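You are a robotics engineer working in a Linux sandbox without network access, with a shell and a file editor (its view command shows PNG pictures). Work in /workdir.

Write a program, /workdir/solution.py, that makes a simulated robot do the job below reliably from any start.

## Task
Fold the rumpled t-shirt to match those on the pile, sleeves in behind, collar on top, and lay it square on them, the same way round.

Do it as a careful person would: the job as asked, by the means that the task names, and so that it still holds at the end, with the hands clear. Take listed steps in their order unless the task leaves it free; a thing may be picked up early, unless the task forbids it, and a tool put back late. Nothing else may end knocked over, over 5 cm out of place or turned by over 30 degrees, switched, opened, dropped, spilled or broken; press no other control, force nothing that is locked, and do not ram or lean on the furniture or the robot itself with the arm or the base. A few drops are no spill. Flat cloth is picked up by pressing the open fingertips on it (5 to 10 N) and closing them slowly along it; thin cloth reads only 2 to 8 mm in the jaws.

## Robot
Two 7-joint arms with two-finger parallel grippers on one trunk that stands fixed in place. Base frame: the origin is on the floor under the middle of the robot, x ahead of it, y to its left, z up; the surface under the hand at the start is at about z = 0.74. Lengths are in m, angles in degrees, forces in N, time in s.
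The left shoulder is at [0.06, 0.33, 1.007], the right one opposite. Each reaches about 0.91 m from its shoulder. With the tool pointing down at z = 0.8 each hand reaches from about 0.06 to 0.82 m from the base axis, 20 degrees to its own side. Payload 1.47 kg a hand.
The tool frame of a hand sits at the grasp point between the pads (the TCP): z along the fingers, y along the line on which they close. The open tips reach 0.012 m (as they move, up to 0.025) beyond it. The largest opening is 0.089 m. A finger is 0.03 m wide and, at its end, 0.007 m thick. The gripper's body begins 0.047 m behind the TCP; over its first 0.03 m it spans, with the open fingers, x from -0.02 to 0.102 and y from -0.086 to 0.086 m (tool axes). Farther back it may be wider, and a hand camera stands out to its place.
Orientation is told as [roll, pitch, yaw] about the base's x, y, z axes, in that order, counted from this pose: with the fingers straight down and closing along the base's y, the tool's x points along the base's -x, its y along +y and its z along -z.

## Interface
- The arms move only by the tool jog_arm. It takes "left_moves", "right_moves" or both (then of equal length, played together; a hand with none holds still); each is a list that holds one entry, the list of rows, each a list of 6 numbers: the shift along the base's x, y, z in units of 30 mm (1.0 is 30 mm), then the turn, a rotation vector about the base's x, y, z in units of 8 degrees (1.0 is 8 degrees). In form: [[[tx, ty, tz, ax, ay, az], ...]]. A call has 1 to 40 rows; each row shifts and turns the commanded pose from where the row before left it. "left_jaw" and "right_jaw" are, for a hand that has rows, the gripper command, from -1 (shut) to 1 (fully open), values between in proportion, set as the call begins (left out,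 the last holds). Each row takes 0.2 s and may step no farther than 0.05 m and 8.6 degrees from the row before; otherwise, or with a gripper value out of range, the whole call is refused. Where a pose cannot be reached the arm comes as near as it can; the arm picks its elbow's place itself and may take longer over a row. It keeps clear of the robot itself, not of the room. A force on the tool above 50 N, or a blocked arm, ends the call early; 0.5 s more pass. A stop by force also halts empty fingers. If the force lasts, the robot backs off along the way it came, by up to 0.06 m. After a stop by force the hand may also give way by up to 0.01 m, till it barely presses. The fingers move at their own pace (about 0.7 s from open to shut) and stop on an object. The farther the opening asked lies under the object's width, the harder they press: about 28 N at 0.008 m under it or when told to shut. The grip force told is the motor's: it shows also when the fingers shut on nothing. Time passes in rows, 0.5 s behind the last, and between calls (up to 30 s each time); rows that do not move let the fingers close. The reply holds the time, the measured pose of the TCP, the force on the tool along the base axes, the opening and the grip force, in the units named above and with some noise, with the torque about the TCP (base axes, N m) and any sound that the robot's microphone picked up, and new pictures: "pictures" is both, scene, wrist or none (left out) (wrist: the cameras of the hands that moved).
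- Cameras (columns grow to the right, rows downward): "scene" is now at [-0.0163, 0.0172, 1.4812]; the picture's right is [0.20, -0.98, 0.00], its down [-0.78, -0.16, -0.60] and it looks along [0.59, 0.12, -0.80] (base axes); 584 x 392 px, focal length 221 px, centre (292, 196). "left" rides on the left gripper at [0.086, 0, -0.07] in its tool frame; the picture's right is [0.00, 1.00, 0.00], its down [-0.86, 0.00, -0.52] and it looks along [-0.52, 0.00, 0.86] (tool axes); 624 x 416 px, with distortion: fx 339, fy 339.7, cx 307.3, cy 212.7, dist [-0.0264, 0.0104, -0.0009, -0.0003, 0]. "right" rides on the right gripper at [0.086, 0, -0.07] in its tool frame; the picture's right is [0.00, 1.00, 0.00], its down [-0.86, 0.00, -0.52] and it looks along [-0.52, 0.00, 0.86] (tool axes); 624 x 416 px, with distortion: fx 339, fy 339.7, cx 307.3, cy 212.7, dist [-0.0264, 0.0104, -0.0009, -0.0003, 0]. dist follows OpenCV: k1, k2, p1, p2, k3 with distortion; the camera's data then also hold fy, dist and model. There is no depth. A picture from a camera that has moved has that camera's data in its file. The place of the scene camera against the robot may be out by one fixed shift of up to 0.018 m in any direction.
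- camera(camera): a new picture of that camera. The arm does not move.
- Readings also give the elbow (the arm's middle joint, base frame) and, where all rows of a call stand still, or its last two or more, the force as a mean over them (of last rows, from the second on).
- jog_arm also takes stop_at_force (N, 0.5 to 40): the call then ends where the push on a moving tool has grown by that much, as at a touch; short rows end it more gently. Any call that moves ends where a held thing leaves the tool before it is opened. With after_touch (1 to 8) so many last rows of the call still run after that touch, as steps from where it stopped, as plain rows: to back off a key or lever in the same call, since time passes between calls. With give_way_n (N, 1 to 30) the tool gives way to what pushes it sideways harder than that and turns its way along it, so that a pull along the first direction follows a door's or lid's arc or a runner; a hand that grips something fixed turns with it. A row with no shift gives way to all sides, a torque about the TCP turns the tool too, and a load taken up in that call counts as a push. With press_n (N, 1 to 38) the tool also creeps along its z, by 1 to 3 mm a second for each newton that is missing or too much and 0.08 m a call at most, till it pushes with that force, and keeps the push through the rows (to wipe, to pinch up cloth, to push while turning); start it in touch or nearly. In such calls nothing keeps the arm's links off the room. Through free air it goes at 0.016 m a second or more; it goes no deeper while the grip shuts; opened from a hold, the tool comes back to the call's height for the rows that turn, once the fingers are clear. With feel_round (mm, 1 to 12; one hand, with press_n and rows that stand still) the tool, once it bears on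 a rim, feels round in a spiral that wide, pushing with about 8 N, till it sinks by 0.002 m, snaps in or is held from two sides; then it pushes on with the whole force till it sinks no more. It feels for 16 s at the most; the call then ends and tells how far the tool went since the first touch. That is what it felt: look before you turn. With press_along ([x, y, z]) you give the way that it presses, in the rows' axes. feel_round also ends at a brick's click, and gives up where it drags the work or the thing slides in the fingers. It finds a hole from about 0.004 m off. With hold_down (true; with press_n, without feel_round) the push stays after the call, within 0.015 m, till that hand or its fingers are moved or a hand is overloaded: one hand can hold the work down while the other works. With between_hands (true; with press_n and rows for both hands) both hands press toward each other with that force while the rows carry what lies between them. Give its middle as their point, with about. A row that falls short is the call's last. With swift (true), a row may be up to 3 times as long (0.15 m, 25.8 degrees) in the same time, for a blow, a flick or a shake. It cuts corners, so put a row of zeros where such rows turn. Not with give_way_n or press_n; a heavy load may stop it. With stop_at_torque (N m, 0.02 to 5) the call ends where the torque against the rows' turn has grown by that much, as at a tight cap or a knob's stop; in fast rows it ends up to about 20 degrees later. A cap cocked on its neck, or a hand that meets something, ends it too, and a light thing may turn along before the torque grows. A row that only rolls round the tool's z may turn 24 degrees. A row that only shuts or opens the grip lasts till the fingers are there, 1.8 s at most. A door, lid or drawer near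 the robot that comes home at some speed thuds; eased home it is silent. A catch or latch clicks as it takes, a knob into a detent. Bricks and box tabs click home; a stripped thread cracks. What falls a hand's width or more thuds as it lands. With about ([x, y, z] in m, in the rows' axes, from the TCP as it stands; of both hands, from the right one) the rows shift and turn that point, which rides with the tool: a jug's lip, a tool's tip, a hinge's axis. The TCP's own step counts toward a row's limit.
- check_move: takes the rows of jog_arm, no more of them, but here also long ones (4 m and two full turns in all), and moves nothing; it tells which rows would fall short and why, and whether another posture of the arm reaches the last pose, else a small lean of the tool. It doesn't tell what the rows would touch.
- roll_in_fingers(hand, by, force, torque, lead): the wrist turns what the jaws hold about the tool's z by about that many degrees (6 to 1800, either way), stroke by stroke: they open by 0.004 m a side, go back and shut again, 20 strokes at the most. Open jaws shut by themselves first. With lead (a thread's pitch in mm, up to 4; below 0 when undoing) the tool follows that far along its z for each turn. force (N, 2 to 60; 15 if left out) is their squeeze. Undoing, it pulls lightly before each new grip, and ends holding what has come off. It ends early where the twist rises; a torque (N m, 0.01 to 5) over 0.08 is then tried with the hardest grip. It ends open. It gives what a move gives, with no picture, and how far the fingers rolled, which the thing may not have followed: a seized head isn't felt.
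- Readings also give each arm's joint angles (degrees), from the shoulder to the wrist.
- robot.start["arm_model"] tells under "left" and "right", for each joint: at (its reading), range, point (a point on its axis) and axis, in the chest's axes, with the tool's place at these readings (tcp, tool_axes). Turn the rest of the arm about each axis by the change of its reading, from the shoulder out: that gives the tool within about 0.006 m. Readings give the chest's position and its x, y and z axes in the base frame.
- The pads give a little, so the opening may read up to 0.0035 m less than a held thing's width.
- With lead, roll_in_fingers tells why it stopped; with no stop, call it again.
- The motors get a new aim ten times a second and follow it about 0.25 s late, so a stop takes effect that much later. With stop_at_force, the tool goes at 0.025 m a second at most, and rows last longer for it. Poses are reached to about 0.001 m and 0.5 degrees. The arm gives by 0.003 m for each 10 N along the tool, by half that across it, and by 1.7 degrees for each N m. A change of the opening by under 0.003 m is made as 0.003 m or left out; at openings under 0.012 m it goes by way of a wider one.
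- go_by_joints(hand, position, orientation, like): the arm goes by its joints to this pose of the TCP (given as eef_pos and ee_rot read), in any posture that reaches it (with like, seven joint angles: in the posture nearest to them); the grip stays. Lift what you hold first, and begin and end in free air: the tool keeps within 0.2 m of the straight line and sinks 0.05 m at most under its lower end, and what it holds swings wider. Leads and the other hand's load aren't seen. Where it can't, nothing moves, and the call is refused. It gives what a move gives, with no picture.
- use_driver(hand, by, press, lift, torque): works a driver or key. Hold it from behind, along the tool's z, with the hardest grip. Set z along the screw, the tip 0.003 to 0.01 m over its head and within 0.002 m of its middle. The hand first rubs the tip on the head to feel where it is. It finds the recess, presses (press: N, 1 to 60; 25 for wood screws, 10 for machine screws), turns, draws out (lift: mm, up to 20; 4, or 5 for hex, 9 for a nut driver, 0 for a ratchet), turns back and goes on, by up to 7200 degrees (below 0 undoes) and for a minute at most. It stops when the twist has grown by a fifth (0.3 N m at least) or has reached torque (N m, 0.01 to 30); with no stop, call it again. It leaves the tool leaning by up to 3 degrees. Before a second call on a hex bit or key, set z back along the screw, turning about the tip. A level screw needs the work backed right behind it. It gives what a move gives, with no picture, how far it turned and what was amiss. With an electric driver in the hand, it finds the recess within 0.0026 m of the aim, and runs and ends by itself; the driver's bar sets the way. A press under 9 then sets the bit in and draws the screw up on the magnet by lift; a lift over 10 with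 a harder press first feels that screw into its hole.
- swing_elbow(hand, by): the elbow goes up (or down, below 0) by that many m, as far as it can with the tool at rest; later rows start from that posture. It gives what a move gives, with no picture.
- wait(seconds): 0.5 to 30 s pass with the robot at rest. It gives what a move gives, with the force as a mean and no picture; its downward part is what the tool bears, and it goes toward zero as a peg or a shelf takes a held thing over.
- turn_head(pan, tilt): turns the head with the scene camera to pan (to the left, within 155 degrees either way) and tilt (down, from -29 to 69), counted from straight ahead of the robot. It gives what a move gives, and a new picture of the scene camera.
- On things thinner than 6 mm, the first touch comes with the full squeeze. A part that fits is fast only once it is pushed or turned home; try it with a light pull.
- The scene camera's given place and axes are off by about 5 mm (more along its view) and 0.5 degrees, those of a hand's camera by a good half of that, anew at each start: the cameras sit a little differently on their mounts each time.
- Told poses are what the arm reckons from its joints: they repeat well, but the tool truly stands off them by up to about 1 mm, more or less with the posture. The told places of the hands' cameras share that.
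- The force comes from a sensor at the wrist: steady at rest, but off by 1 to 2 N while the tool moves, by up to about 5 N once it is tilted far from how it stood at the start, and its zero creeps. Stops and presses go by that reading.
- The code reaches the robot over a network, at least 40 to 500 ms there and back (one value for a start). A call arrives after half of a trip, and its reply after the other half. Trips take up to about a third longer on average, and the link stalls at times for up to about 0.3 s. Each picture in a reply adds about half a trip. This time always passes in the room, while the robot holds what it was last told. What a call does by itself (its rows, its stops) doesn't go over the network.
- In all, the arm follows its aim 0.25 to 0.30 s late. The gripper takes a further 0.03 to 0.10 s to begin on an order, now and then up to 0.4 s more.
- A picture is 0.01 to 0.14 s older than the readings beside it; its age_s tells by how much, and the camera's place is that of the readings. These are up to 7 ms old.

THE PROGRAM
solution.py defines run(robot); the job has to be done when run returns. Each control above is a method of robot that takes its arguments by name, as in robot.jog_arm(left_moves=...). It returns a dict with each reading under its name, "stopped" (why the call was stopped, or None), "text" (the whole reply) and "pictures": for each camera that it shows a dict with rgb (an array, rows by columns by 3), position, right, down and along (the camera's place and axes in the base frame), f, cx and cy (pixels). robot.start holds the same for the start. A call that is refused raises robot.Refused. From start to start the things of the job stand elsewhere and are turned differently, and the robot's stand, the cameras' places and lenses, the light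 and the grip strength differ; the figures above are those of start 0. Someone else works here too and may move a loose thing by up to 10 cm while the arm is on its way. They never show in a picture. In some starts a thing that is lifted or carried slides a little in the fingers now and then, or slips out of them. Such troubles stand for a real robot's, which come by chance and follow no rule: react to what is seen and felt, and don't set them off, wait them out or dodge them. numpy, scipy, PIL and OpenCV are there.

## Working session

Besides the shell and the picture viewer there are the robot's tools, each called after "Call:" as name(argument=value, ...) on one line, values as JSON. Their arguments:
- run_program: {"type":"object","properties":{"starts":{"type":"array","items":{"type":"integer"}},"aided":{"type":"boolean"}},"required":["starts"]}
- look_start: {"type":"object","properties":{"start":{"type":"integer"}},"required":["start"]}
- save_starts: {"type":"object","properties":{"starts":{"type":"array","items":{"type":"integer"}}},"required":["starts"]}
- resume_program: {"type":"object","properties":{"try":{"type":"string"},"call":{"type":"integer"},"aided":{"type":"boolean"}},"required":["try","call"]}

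Start 0 reads:
time: 0.0
left_eef_pos: [0.3453, 0.1854, 1.107]
left_ee_rot: [0.0, 0.0, 0.1]
left_wrist_force: [0.0, 0.0, 0.0]
left_torque: [0.0, 0.0, 0.0]
left_opening: 0.0887
left_gripper_force: 0.1
left_joint angles: [51.7, -31.9, -17.4, 121.6, -9.1, 89.2, -143.0]
left_elbow: [0.0029, 0.4281, 1.2819]
right_eef_pos: [0.4837, -0.1004, 1.0396]
right_ee_rot: [0.0, 0.0, 0.1]
right_wrist_force: [0.0, 0.0, 0.0]
right_torque: [0.0, 0.0, 0.0]
right_opening: 0.0887
right_gripper_force: 0.2
right_joint angles: [24.3, 0.5, 4.2, 104.4, -0.1, 75.1, -151.6]
right_elbow: [0.109, -0.3041, 1.299]
chest position: [-0.0001, -0.0001, 1.0071]
chest axes: [[1.0, 0.0, 0.0], [0.0, 1.0, 0.0], [0.0, 0.0, 1.0]]
head pan, tilt: [11.3, 52.8]
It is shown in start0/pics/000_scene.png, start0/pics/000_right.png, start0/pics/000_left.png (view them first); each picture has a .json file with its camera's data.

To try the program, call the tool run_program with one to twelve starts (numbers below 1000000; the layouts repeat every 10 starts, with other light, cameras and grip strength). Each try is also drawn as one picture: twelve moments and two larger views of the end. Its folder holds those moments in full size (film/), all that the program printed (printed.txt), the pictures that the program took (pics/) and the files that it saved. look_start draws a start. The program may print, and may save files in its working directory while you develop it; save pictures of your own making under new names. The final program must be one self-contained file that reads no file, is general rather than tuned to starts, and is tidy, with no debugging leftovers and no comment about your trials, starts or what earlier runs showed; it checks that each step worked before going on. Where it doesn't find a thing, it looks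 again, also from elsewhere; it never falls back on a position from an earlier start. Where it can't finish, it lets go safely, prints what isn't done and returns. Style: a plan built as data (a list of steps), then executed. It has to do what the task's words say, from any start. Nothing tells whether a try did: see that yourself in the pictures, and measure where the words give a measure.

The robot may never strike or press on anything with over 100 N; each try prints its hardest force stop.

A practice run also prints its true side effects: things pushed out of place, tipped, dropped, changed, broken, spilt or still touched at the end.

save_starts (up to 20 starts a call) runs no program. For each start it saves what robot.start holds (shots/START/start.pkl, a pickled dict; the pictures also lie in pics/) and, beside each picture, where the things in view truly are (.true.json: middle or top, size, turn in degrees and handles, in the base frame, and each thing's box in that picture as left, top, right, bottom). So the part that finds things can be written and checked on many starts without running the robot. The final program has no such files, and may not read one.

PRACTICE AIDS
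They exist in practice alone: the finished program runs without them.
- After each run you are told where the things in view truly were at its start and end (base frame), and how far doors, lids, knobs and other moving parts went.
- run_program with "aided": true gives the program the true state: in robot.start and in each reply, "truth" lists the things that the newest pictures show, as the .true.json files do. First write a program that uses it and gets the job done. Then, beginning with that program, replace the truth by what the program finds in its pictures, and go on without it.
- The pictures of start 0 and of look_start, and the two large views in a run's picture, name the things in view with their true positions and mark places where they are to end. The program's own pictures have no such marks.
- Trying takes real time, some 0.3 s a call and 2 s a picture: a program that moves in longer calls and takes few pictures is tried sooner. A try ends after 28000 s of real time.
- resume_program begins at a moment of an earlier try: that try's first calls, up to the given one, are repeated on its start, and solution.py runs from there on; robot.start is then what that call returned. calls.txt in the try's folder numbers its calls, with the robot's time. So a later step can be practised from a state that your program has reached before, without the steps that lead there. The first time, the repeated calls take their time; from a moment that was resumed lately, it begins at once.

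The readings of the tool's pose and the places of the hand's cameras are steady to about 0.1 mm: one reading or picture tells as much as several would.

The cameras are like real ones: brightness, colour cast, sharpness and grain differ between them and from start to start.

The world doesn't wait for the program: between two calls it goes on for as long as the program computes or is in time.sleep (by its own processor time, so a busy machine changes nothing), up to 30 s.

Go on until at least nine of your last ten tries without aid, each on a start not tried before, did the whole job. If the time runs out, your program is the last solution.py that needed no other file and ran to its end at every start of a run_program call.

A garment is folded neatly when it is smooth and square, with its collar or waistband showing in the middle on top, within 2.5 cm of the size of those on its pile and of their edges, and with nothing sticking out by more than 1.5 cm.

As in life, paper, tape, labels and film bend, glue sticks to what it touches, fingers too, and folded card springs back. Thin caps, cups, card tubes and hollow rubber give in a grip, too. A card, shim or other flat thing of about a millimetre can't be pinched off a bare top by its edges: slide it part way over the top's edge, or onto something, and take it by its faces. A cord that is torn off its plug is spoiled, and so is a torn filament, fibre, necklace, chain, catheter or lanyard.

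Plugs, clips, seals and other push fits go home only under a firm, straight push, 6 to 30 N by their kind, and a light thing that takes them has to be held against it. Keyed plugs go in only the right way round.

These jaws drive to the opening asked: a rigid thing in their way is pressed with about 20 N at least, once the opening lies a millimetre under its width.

```bash
cd /workdir; ls -laR . | head -50; cat start0/pics/*.json; nproc; free -g; python3 -c "import cv2, scipy, numpy; print(cv2.__version__, scipy.__version__, numpy.__version__)"
```

```text
.:
total 16
drwxr-xr-x  4 agent agent 4096 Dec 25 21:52 .
drwxr-xr-x 22 root  root  4096 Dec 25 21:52 ..
drwxr-xr-x  2 agent agent 4096 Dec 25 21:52 pics
drwxr-xr-x  3 agent agent 4096 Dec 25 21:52 start0

./pics:
total 8
drwxr-xr-x 2 agent agent 4096 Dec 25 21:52 .
drwxr-xr-x 4 agent agent 4096 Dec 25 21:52 ..

./start0:
total 12
drwxr-xr-x 3 agent agent 4096 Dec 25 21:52 .
drwxr-xr-x 4 agent agent 4096 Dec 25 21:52 ..
drwxr-xr-x 2 agent agent 4096 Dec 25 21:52 pics

./start0/pics:
total 884
drwxr-xr-x 2 agent agent   4096 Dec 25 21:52 .
drwxr-xr-x 3 agent agent   4096 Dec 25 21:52 ..
-rw-r--r-- 1 agent agent    273 Jan  1  1970 000_left.json
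-rw-r--r-- 1 agent agent 311170 Jan  1  1970 000_left.png
-rw-r--r-- 1 agent agent    276 Jan  1  1970 000_right.json
-rw-r--r-- 1 agent agent 258861 Jan  1  1970 000_right.png
-rw-r--r-- 1 agent agent    199 Jan  1  1970 000_scene.json
-rw-r--r-- 1 agent agent 309993 Jan  1  1970 000_scene.png
{"position": [0.2589, 0.1857, 1.1768], "right": [-0.0, 1.0, 0.0015], "down": [0.8562, -0.0007, 0.5167], "along": [0.5167, 0.0014, -0.8562], "f": 339.0, "cx": 307.3, "cy": 212.7, "fy": 339.7, "dist": [-0.0264, 0.0104, -0.0009, -0.0003, 0], "model": "radial", "age_s": 0.037}{"position": [0.3972, -0.0987, 1.1095], "right": [-0.0004, 1.0, 0.0016], "down": [0.8561, -0.0005, 0.5167], "along": [0.5167, 0.0015, -0.8561], "f": 339.0, "cx": 307.3, "cy": 212.7, "fy": 339.7, "dist": [-0.0264, 0.0104, -0.0009, -0.0003, 0], "model": "radial", "age_s": 0.05}{"position": [-0.0163, 0.0172, 1.4812], "right": [0.1967, -0.9805, 0.0], "down": [-0.7812, -0.1567, -0.6043], "along": [0.5925, 0.1188, -0.7968], "f": 221.1, "cx": 292.0, "cy": 196.0, "age_s": 0.054}2
               total        used        free      shared  buff/cache   available
Mem:               3           0           3           0           0           3
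Swap:              0           0           0
4.12.0 1.16.1 2.3.5
```

View /workdir/start0/pics/000_scene.png

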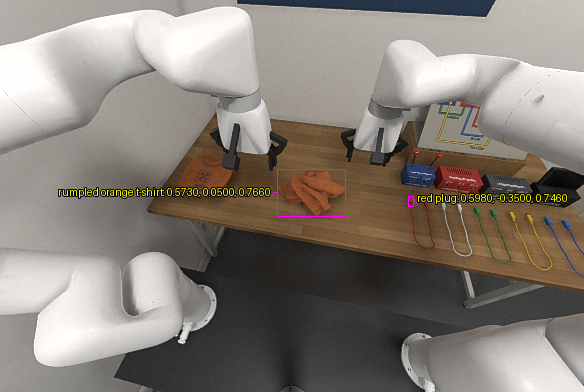

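View /workdir/start0/pics/000_left.png

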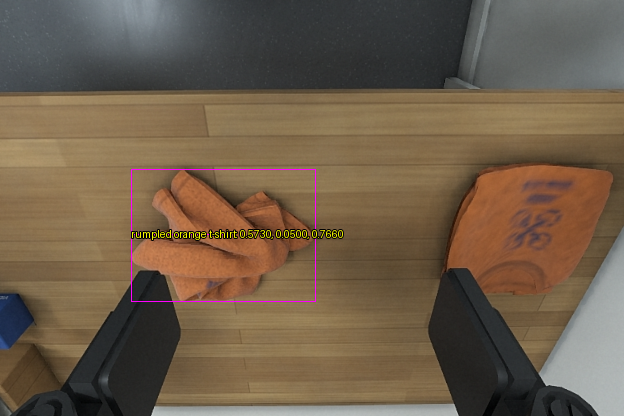

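View /workdir/start0/pics/000_right.png

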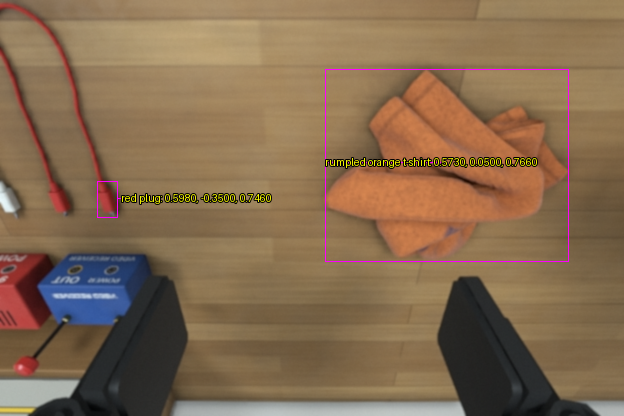

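Call:
save_starts(starts=[0,1,2,3,4,5,6,7,8,9,10,11,12,13,14,15,16,17,18,19])

```text
shots/0: start.pkl, pics/000_scene.true.json, pics/000_right.true.json, pics/000_left.true.json
shots/1: start.pkl, pics/000_scene.true.json, pics/000_right.true.json, pics/000_left.true.json
shots/2: start.pkl, pics/000_scene.true.json, pics/000_right.true.json, pics/000_left.true.json
shots/3: start.pkl, pics/000_scene.true.json, pics/000_right.true.json, pics/000_left.true.json
shots/4: start.pkl, pics/000_scene.true.json, pics/000_right.true.json, pics/000_left.true.json
shots/5: start.pkl, pics/000_scene.true.json, pics/000_right.true.json, pics/000_left.true.json
shots/6: start.pkl, pics/000_scene.true.json, pics/000_right.true.json, pics/000_left.true.json
shots/7: start.pkl, pics/000_scene.true.json, pics/000_right.true.json, pics/000_left.true.json
shots/8: start.pkl, pics/000_scene.true.json, pics/000_right.true.json, pics/000_left.true.json
shots/9: start.pkl, pics/000_scene.true.json, pics/000_right.true.json, pics/000_left.true.json
shots/10: start.pkl, pics/000_scene.true.json, pics/000_right.true.json, pics/000_left.true.json
shots/11: start.pkl, pics/000_scene.true.json, pics/000_right.true.json, pics/000_left.true.json
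shots/12: start.pkl, pics/000_scene.true.json, pics/000_right.true.json, pics/000_left.true.json
shots/13: start.pkl, pics/000_scene.true.json, pics/000_right.true.json, pics/000_left.true.json
shots/14: start.pkl, pics/000_scene.true.json, pics/000_right.true.json, pics/000_left.true.json
shots/15: start.pkl, pics/000_scene.true.json, pics/000_right.true.json, pics/000_left.true.json
shots/16: start.pkl, pics/000_scene.true.json, pics/000_right.true.json, pics/000_left.true.json
shots/17: start.pkl, pics/000_scene.true.json, pics/000_right.true.json, pics/000_left.true.json
shots/18: start.pkl, pics/000_scene.true.json, pics/000_right.true.json, pics/000_left.true.json
shots/19: start.pkl, pics/000_scene.true.json, pics/000_right.true.json, pics/000_left.true.json
```

Call:
look_start(start=1)

```text
time: 0.0
left_eef_pos: [0.4153, 0.3019, 1.0502]
left_ee_rot: [0.0, 0.0, 0.0]
left_wrist_force: [0.0, 0.0, 0.0]
left_torque: [0.0, 0.0, 0.0]
left_opening: 0.0888
left_gripper_force: 0.0
left_joint angles: [65.3, -38.0, -45.0, 125.0, -25.9, 84.5, -150.2]
left_elbow: [0.0309, 0.4829, 1.2609]
right_eef_pos: [0.3838, -0.0785, 1.0916]
right_ee_rot: [0.0, 0.0, 0.0]
right_wrist_force: [0.0, 0.0, 0.0]
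right_torque: [0.0, 0.0, 0.0]
right_opening: 0.0888
right_gripper_force: 0.0
right_joint angles: [42.3, -13.2, -3.9, 110.3, -0.9, 82.9, -141.4]
right_elbow: [0.051, -0.3428, 1.304]
chest position: [0.0001, 0.0001, 1.0069]
chest axes: [[1.0, 0.0004, 0.0], [-0.0004, 1.0, 0.0], [0.0, 0.0, 1.0]]
head pan, tilt: [40.0, 46.1]
pictures: runs/002_start1/pics/000_scene.png, runs/002_start1/pics/000_right.png, runs/002_start1/pics/000_left.png
```

```bash
cd /workdir; ls shots/0 shots/0/pics; cat shots/0/pics/*.true.json; python3 -c "
import pickle
s=pickle.load(open('shots/0/start.pkl','rb'))
for k,v in s.items():
    if k=='pictures':
        for c,p in v.items(): print(c,{a:(b if a!='rgb' else b.shape) for a,b in p.items()})
    else: print(k,':',v)
"
python3 -c "
import pickle,numpy as np
from PIL import Image
for g in range(2):
  rows=[]
  for i in range(5*g,5*g+5):
    s=pickle.load(open(f'shots/{i}/start.pkl','rb'))
    ims=[np.array(Image.fromarray(s['pictures'][c]['rgb']).resize((584,392))) for c in ['scene','left','right']]
    rows.append(np.hstack(ims))
  Image.fromarray(np.vstack(rows)).save(f'/tmp/m{g}.png')
"; pip list 2>/dev/null; which gcc g++ cc
```

```text
shots/0:
pics
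start.pkl

shots/0/pics:
000_left.json
000_left.png
000_left.true.json
000_right.json
000_right.png
000_right.true.json
000_scene.json
000_scene.png
000_scene.true.json
{"time_s": 0.0, "things": [{"name": "rumpled orange t-shirt", "centre": [0.573, 0.05, 0.766], "corners": [[0.449, 0.016, 0.745], [0.581, -0.083, 0.77], [0.687, 0.086, 0.743], [0.558, 0.199, 0.748]], "top_z": 0.82, "own_corners": [[0.518, 0.026, 0.746], [0.544, 0.074, 0.742], [0.583, 0.017, 0.741], [0.57, 0.196, 0.747]], "lies_open": 0.2, "neck": [0.612, 0.089, 0.742], "box": [131, 169, 315, 301]}, {"name": "red plug", "centre": [0.598, -0.35, 0.746], "size": [0.013, 0.013, 0.048], "yaw": -90.0, "tilt": 90, "foot_top_z": [0.74, 0.753]}]}{"time_s": 0.0, "things": [{"name": "rumpled orange t-shirt", "centre": [0.573, 0.05, 0.766], "corners": [[0.449, 0.016, 0.745], [0.581, -0.083, 0.77], [0.687, 0.086, 0.743], [0.558, 0.199, 0.748]], "top_z": 0.82, "own_corners": [[0.518, 0.026, 0.746], [0.544, 0.074, 0.742], [0.583, 0.017, 0.741], [0.57, 0.196, 0.747]], "lies_open": 0.2, "neck": [0.612, 0.089, 0.742], "box": [325, 69, 568, 261]}, {"name": "red plug", "centre": [0.598, -0.35, 0.746], "size": [0.013, 0.013, 0.048], "yaw": -90.0, "tilt": 90, "foot_top_z": [0.74, 0.753], "box": [97, 181, 117, 217]}]}{"time_s": 0.0, "things": [{"name": "rumpled orange t-shirt", "centre": [0.573, 0.05, 0.766], "corners": [[0.449, 0.016, 0.745], [0.581, -0.083, 0.77], [0.687, 0.086, 0.743], [0.558, 0.199, 0.748]], "top_z": 0.82, "own_corners": [[0.518, 0.026, 0.746], [0.544, 0.074, 0.742], [0.583, 0.017, 0.741], [0.57, 0.196, 0.747]], "lies_open": 0.2, "neck": [0.612, 0.089, 0.742], "box": [277, 169, 345, 216]}, {"name": "red plug", "centre": [0.598, -0.35, 0.746], "size": [0.013, 0.013, 0.048], "yaw": -90.0, "tilt": 90, "foot_top_z":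 [0.74, 0.753], "box": [408, 196, 413, 206]}]}stopped : None
text : time: 0.0
left_eef_pos: [0.3453, 0.1854, 1.107]
left_ee_rot: [0.0, 0.0, 0.1]
left_wrist_force: [0.0, 0.0, 0.0]
left_torque: [0.0, 0.0, 0.0]
left_opening: 0.0887
left_gripper_force: 0.1
left_joint angles: [51.7, -31.9, -17.4, 121.6, -9.1, 89.2, -143.0]
left_elbow: [0.0029, 0.4281, 1.2819]
right_eef_pos: [0.4837, -0.1004, 1.0396]
right_ee_rot: [0.0, 0.0, 0.1]
right_wrist_force: [0.0, 0.0, 0.0]
right_torque: [0.0, 0.0, 0.0]
right_opening: 0.0887
right_gripper_force: 0.2
right_joint angles: [24.3, 0.5, 4.2, 104.4, -0.1, 75.1, -151.6]
right_elbow: [0.109, -0.3041, 1.299]
chest position: [-0.0001, -0.0001, 1.0071]
chest axes: [[1.0, 0.0, 0.0], [0.0, 1.0, 0.0], [0.0, 0.0, 1.0]]
head pan, tilt: [11.3, 52.8]
time : 0.0
left_eef_pos : [0.3453, 0.1854, 1.107]
left_ee_rot : [0.0, 0.0, 0.1]
left_wrist_force : [0.0, 0.0, 0.0]
left_torque : [0.0, 0.0, 0.0]
left_opening : 0.0887
left_gripper_force : 0.1
left_joint angles : [51.7, -31.9, -17.4, 121.6, -9.1, 89.2, -143.0]
left_elbow : [0.0029, 0.4281, 1.2819]
right_eef_pos : [0.4837, -0.1004, 1.0396]
right_ee_rot : [0.0, 0.0, 0.1]
right_wrist_force : [0.0, 0.0, 0.0]
right_torque : [0.0, 0.0, 0.0]
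right_opening : 0.0887
right_gripper_force : 0.2
right_joint angles : [24.3, 0.5, 4.2, 104.4, -0.1, 75.1, -151.6]
right_elbow : [0.109, -0.3041, 1.299]
chest position : [-0.0001, -0.0001, 1.0071]
chest axes : [[1.0, 0.0, 0.0], [0.0, 1.0, 0.0], [0.0, 0.0, 1.0]]
head pan, tilt : [11.3, 52.8]
scene {'position': array([-0.0163,  0.0172,  1.4812]), 'right': array([ 0.1967, -0.9805,  0.    ]), 'down': array([-0.7812, -0.1567, -0.6043]), 'along': array([ 0.5925,  0.1188, -0.7968]), 'f': 221.1, 'cx': 292.0, 'cy': 196.0, 'age_s': 0.054, 'rgb': (392, 584, 3)}
right {'position': array([ 0.3972, -0.0987,  1.1095]), 'right': array([-4.0e-04,  1.0e+00,  1.6e-03]), 'down': array([ 8.561e-01, -5.000e-04,  5.167e-01]), 'along': array([ 0.5167,  0.0015, -0.8561]), 'f': 339.0, 'cx': 307.3, 'cy': 212.7, 'fy': 339.7, 'dist': array([-0.0264,  0.0104, -0.0009, -0.0003,  0.    ]), 'model': 'radial', 'age_s': 0.05, 'rgb': (416, 624, 3)}
left {'position': array([0.2589, 0.1857, 1.1768]), 'right': array([-0.    ,  1.    ,  0.0015]), 'down': array([ 8.562e-01, -7.000e-04,  5.167e-01]), 'along': array([ 0.5167,  0.0014, -0.8562]), 'f': 339.0, 'cx': 307.3, 'cy': 212.7, 'fy': 339.7, 'dist': array([-0.0264,  0.0104, -0.0009, -0.0003,  0.    ]), 'model': 'radial', 'age_s': 0.037, 'rgb': (416, 624, 3)}
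arm_model : {'left': {'at': [51.68, -31.92, -17.38, 121.56, -9.06, 89.19, -143.02], 'range': [[-175.0, 175.0], [-116.0, 118.0], [-175.0, 175.0], [-3.0, 181.0], [-175.0, 175.0], [-95.0, 178.0], [-175.0, 175.0]], 'point': [[0.06, 0.33, 0.0], [0.06, 0.33, 0.0], [-0.0361, 0.4515, 0.2487], [0.0026, 0.4279, 0.2752], [0.2846, 0.2313, 0.3468], [0.2846, 0.2313, 0.3468], [0.3453, 0.1856, 0.2498]], 'axis': [[0.0, 0.0, -1.0], [0.7845, 0.6201, 0.0], [0.3279, -0.4148, -0.8488], [0.5914, 0.7907, -0.158], [-0.7993, 0.6007, 0.0142], [0.6008, 0.7994, -0.0005], [0.0003, 0.0004, 1.0]], 'slides': [False, False, False, False, False, False, False], 'tcp': [0.3453, 0.1855, 0.1], 'tool_axes': [[-1.0, -0.0009, 0.0003], [-0.0009, 1.0, -0.0004], [-0.0003, -0.0004, -1.0]]}, 'right': {'at': [24.33, 0.55, 4.17, 104.36, -0.06, 75.12, -151.56], 'range': [[-175.0, 175.0], [-116.0, 118.0], [-175.0, 175.0], [-3.0, 181.0], [-175.0, 175.0], [-95.0, 178.0], [-175.0, 175.0]], 'point': [[0.06, -0.33, 0.0], [0.06, -0.33, 0.0], [0.0626, -0.3288, 0.293], [0.1087, -0.3038, 0.2925], [0.4171, -0.1363, 0.2793], [0.4171, -0.1363, 0.2793], [0.4838, -0.1001, 0.1823]], 'axis': [[0.0, 0.0, 1.0], [-0.412, 0.9112, 0.0], [0.0087, 0.0039, 1.0], [-0.4772, 0.8788, 0.0007], [0.8491, 0.4613, -0.2572], [-0.4775, 0.8786, -0.0004], [-0.0002, -0.0005, -1.0]], 'slides': [False, False, False, False, False, False, False], 'tcp': [0.4838, -0.1002, 0.0325], 'tool_axes': [[-1.0, -0.0013, 0.0002], [-0.0013, 1.0, -0.0005], [-0.0002, -0.0005, -1.0]]}}which: no gcc in (/usr/local/sbin:/usr/local/bin:/usr/sbin:/usr/bin:/sbin:/bin)
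which: no g++ in (/usr/local/sbin:/usr/local/bin:/usr/sbin:/usr/bin:/sbin:/bin)
which: no cc in (/usr/local/sbin:/usr/local/bin:/usr/sbin:/usr/bin:/sbin:/bin)
```

View /tmp/m0.png

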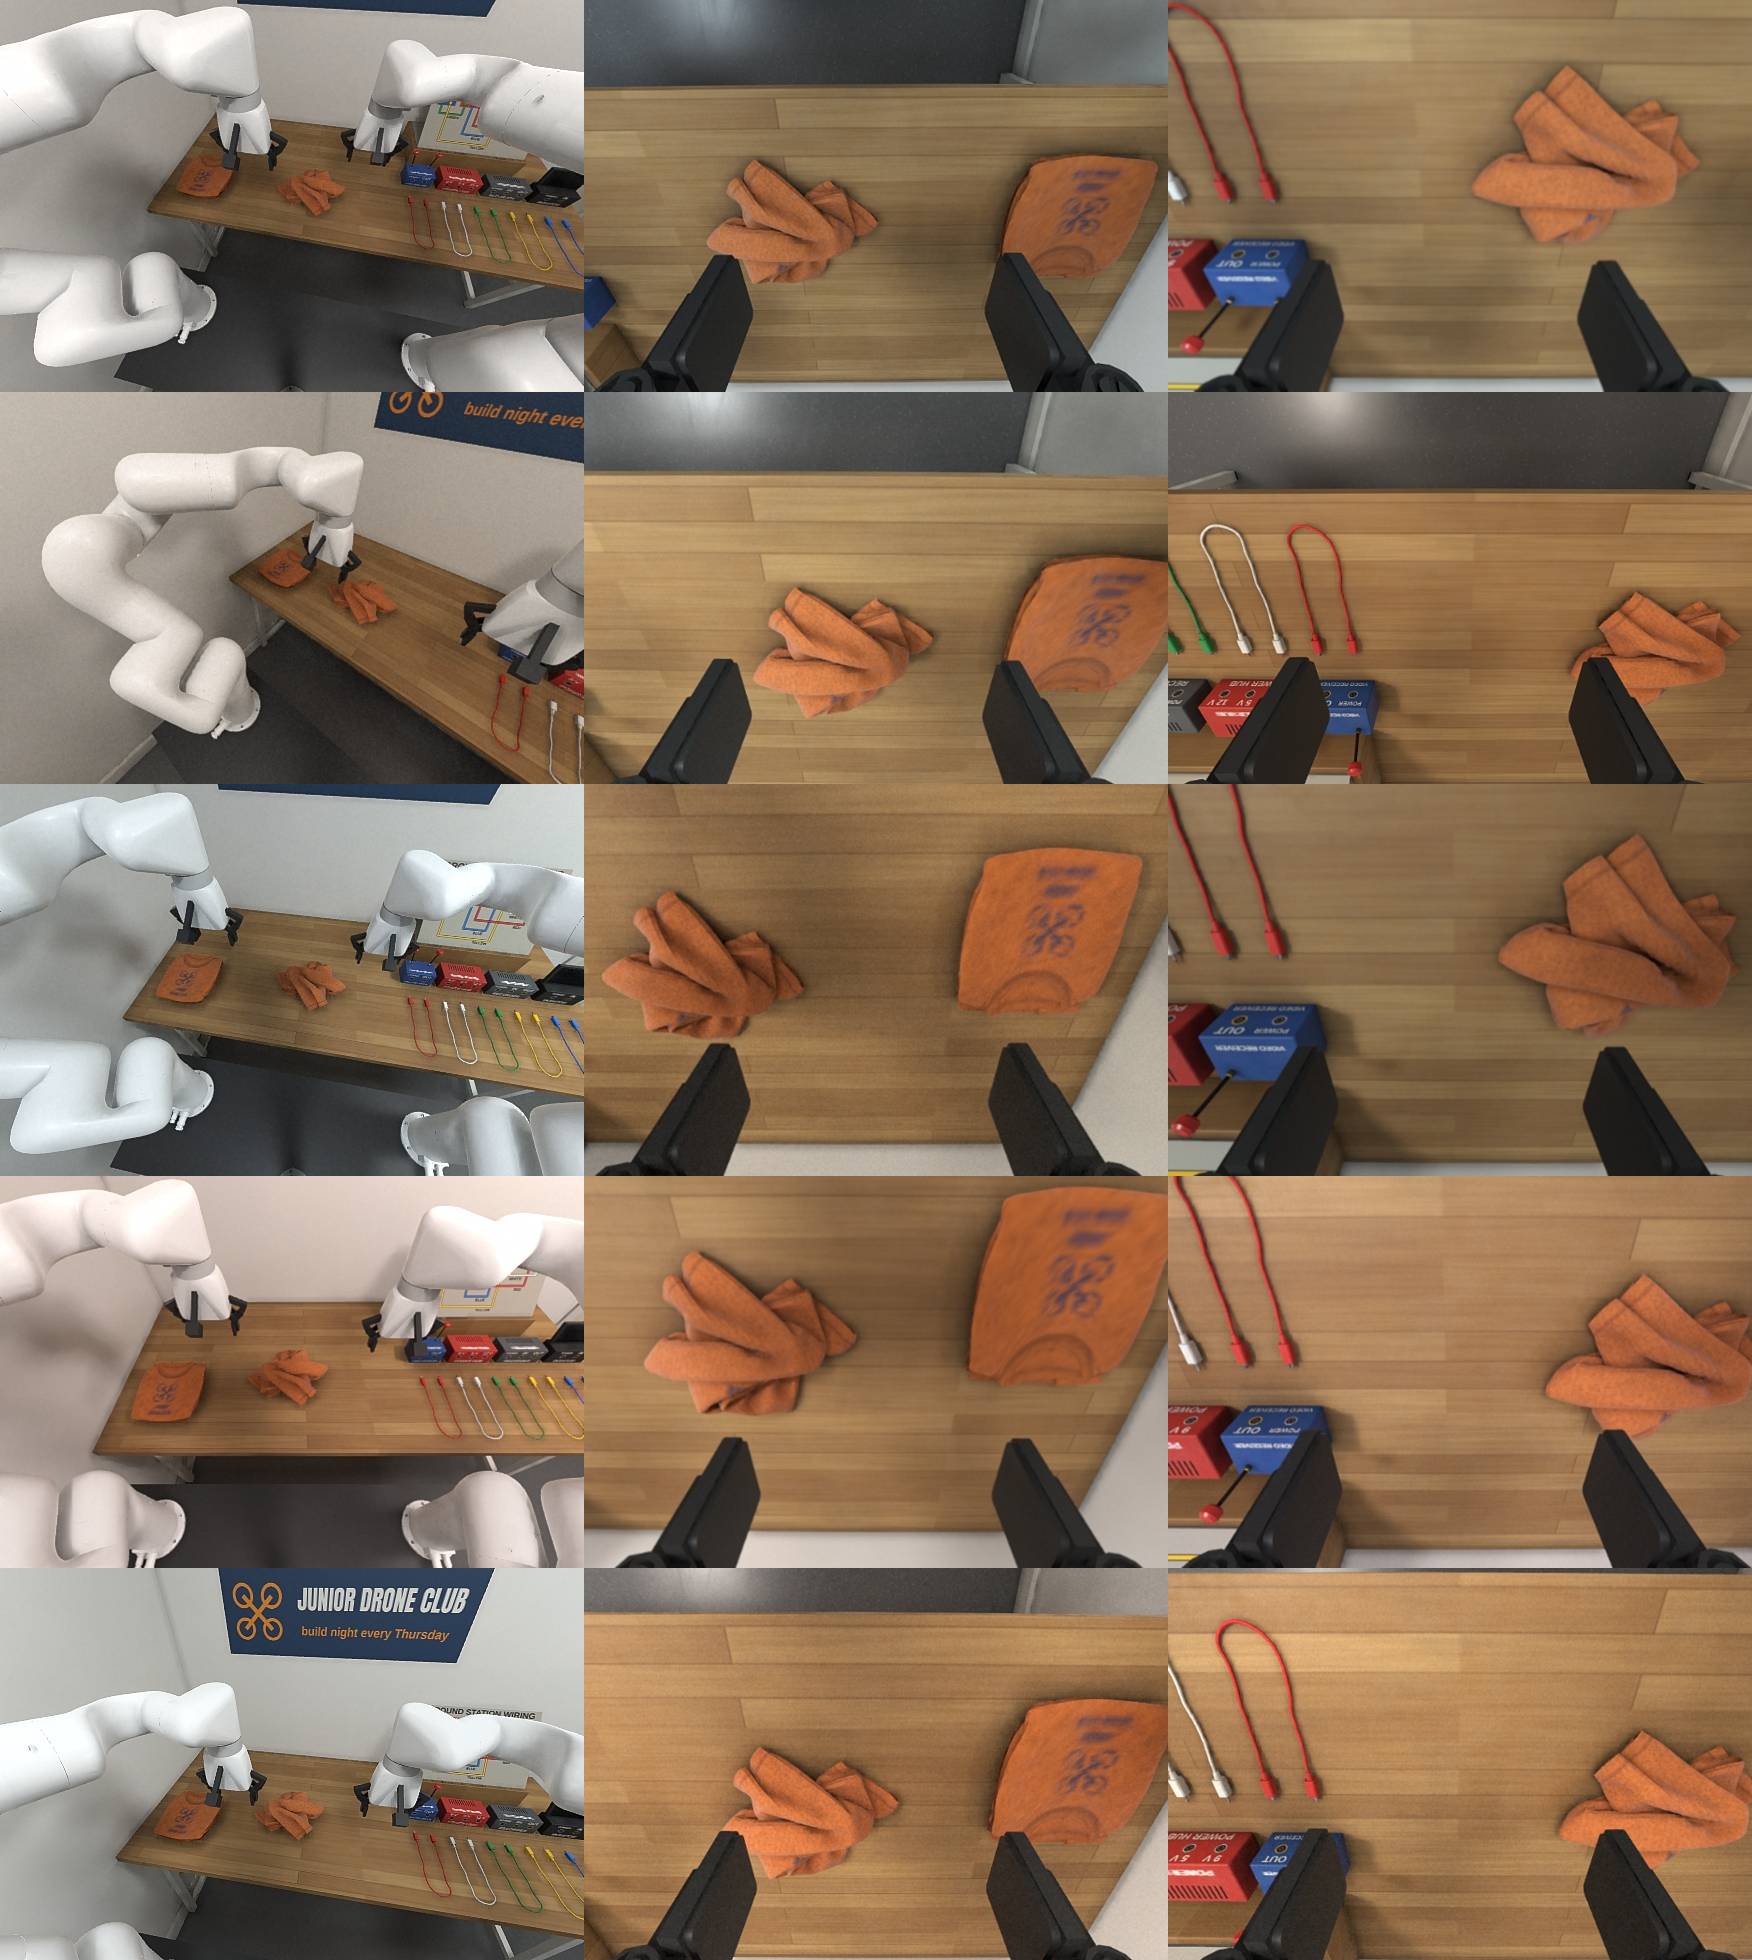

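View /tmp/m1.png

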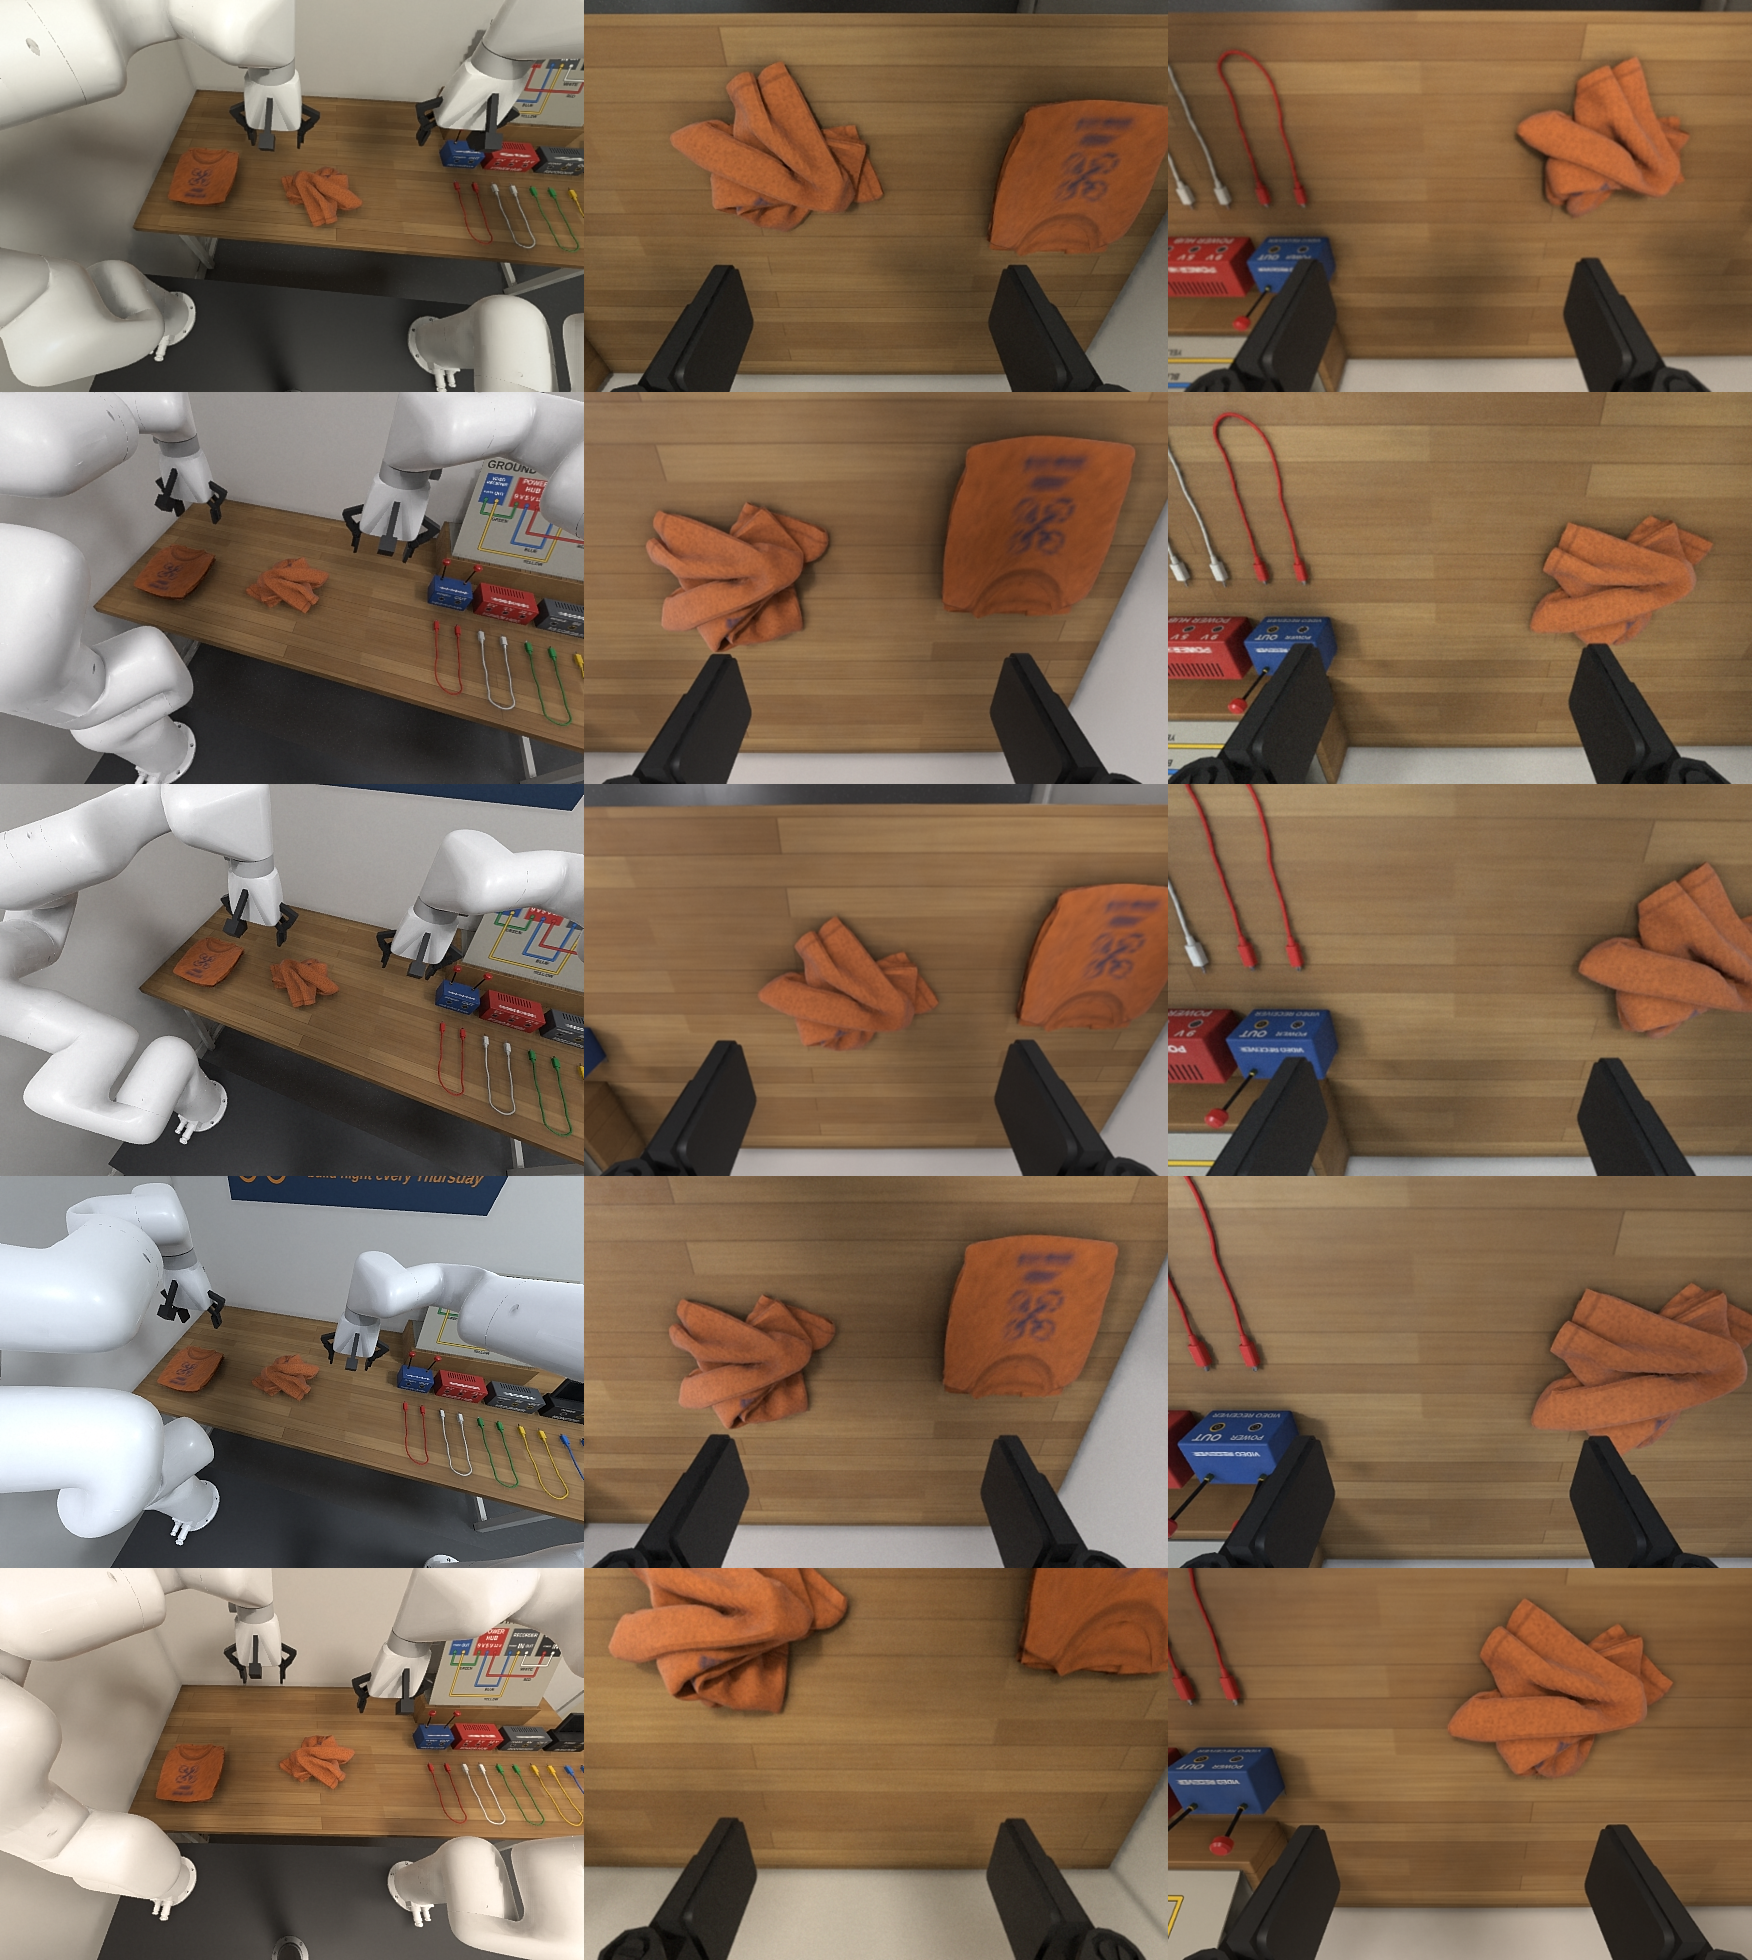

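```bash
cd /workdir; python3 -c "
import json,pickle
for i in range(20):
    d=json.load(open(f'shots/{i}/pics/000_scene.true.json'))
    s=pickle.load(open(f'shots/{i}/start.pkl','rb'))
    for t in d['things']:
        if 'shirt' in t['name']: print(i,t['name'],t['centre'],t['own_corners'],t['neck'],t['lies_open'],t['top_z'])
        else: print('    ',t['name'],t['centre'],t.get('yaw'))
    print('    ',s['left_eef_pos'],s['right_eef_pos'],s['left_joint angles'],s['right_joint angles'],[ (c,round(p['f'])) for c,p in s['pictures'].items()])
"; python3 -m pip list 2>/dev/null | head -50; python3 -V
```

```text
0 rumpled orange t-shirt [0.573, 0.05, 0.766] [[0.518, 0.026, 0.746], [0.544, 0.074, 0.742], [0.583, 0.017, 0.741], [0.57, 0.196, 0.747]] [0.612, 0.089, 0.742] 0.2 0.82
     red plug [0.598, -0.35, 0.746] -90.0
     [0.3453, 0.1854, 1.107] [0.4837, -0.1004, 1.0396] [51.7, -31.9, -17.4, 121.6, -9.1, 89.2, -143.0] [24.3, 0.5, 4.2, 104.4, -0.1, 75.1, -151.6] [('scene', 221), ('right', 339), ('left', 339)]
1 rumpled orange t-shirt [0.662, 0.251, 0.766] [[0.611, 0.22, 0.746], [0.63, 0.27, 0.742], [0.677, 0.22, 0.741], [0.637, 0.395, 0.747]] [0.695, 0.295, 0.742] 0.2 0.82
     [0.4153, 0.3019, 1.0502] [0.3838, -0.0785, 1.0916] [65.3, -38.0, -45.0, 125.0, -25.9, 84.5, -150.2] [42.3, -13.2, -3.9, 110.3, -0.9, 82.9, -141.4] [('scene', 230), ('right', 339), ('left', 339)]
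2 rumpled orange t-shirt [0.518, 0.03, 0.766] [[0.46, 0.019, 0.746], [0.494, 0.059, 0.742], [0.521, -0.004, 0.741], [0.545, 0.174, 0.747]] [0.565, 0.06, 0.742] 0.2 0.82
     red plug [0.498, -0.35, 0.746] -90.0
Python 3.13.15Traceback (most recent call last):
  File "<string>", line 7, in <module>
    if 'shirt' in t['name']: print(i,t['name'],t['centre'],t['own_corners'],t['neck'],t['lies_open'],t['top_z'])
                                                           ~^^^^^^^^^^^^^^^
KeyError: 'own_corners'
```

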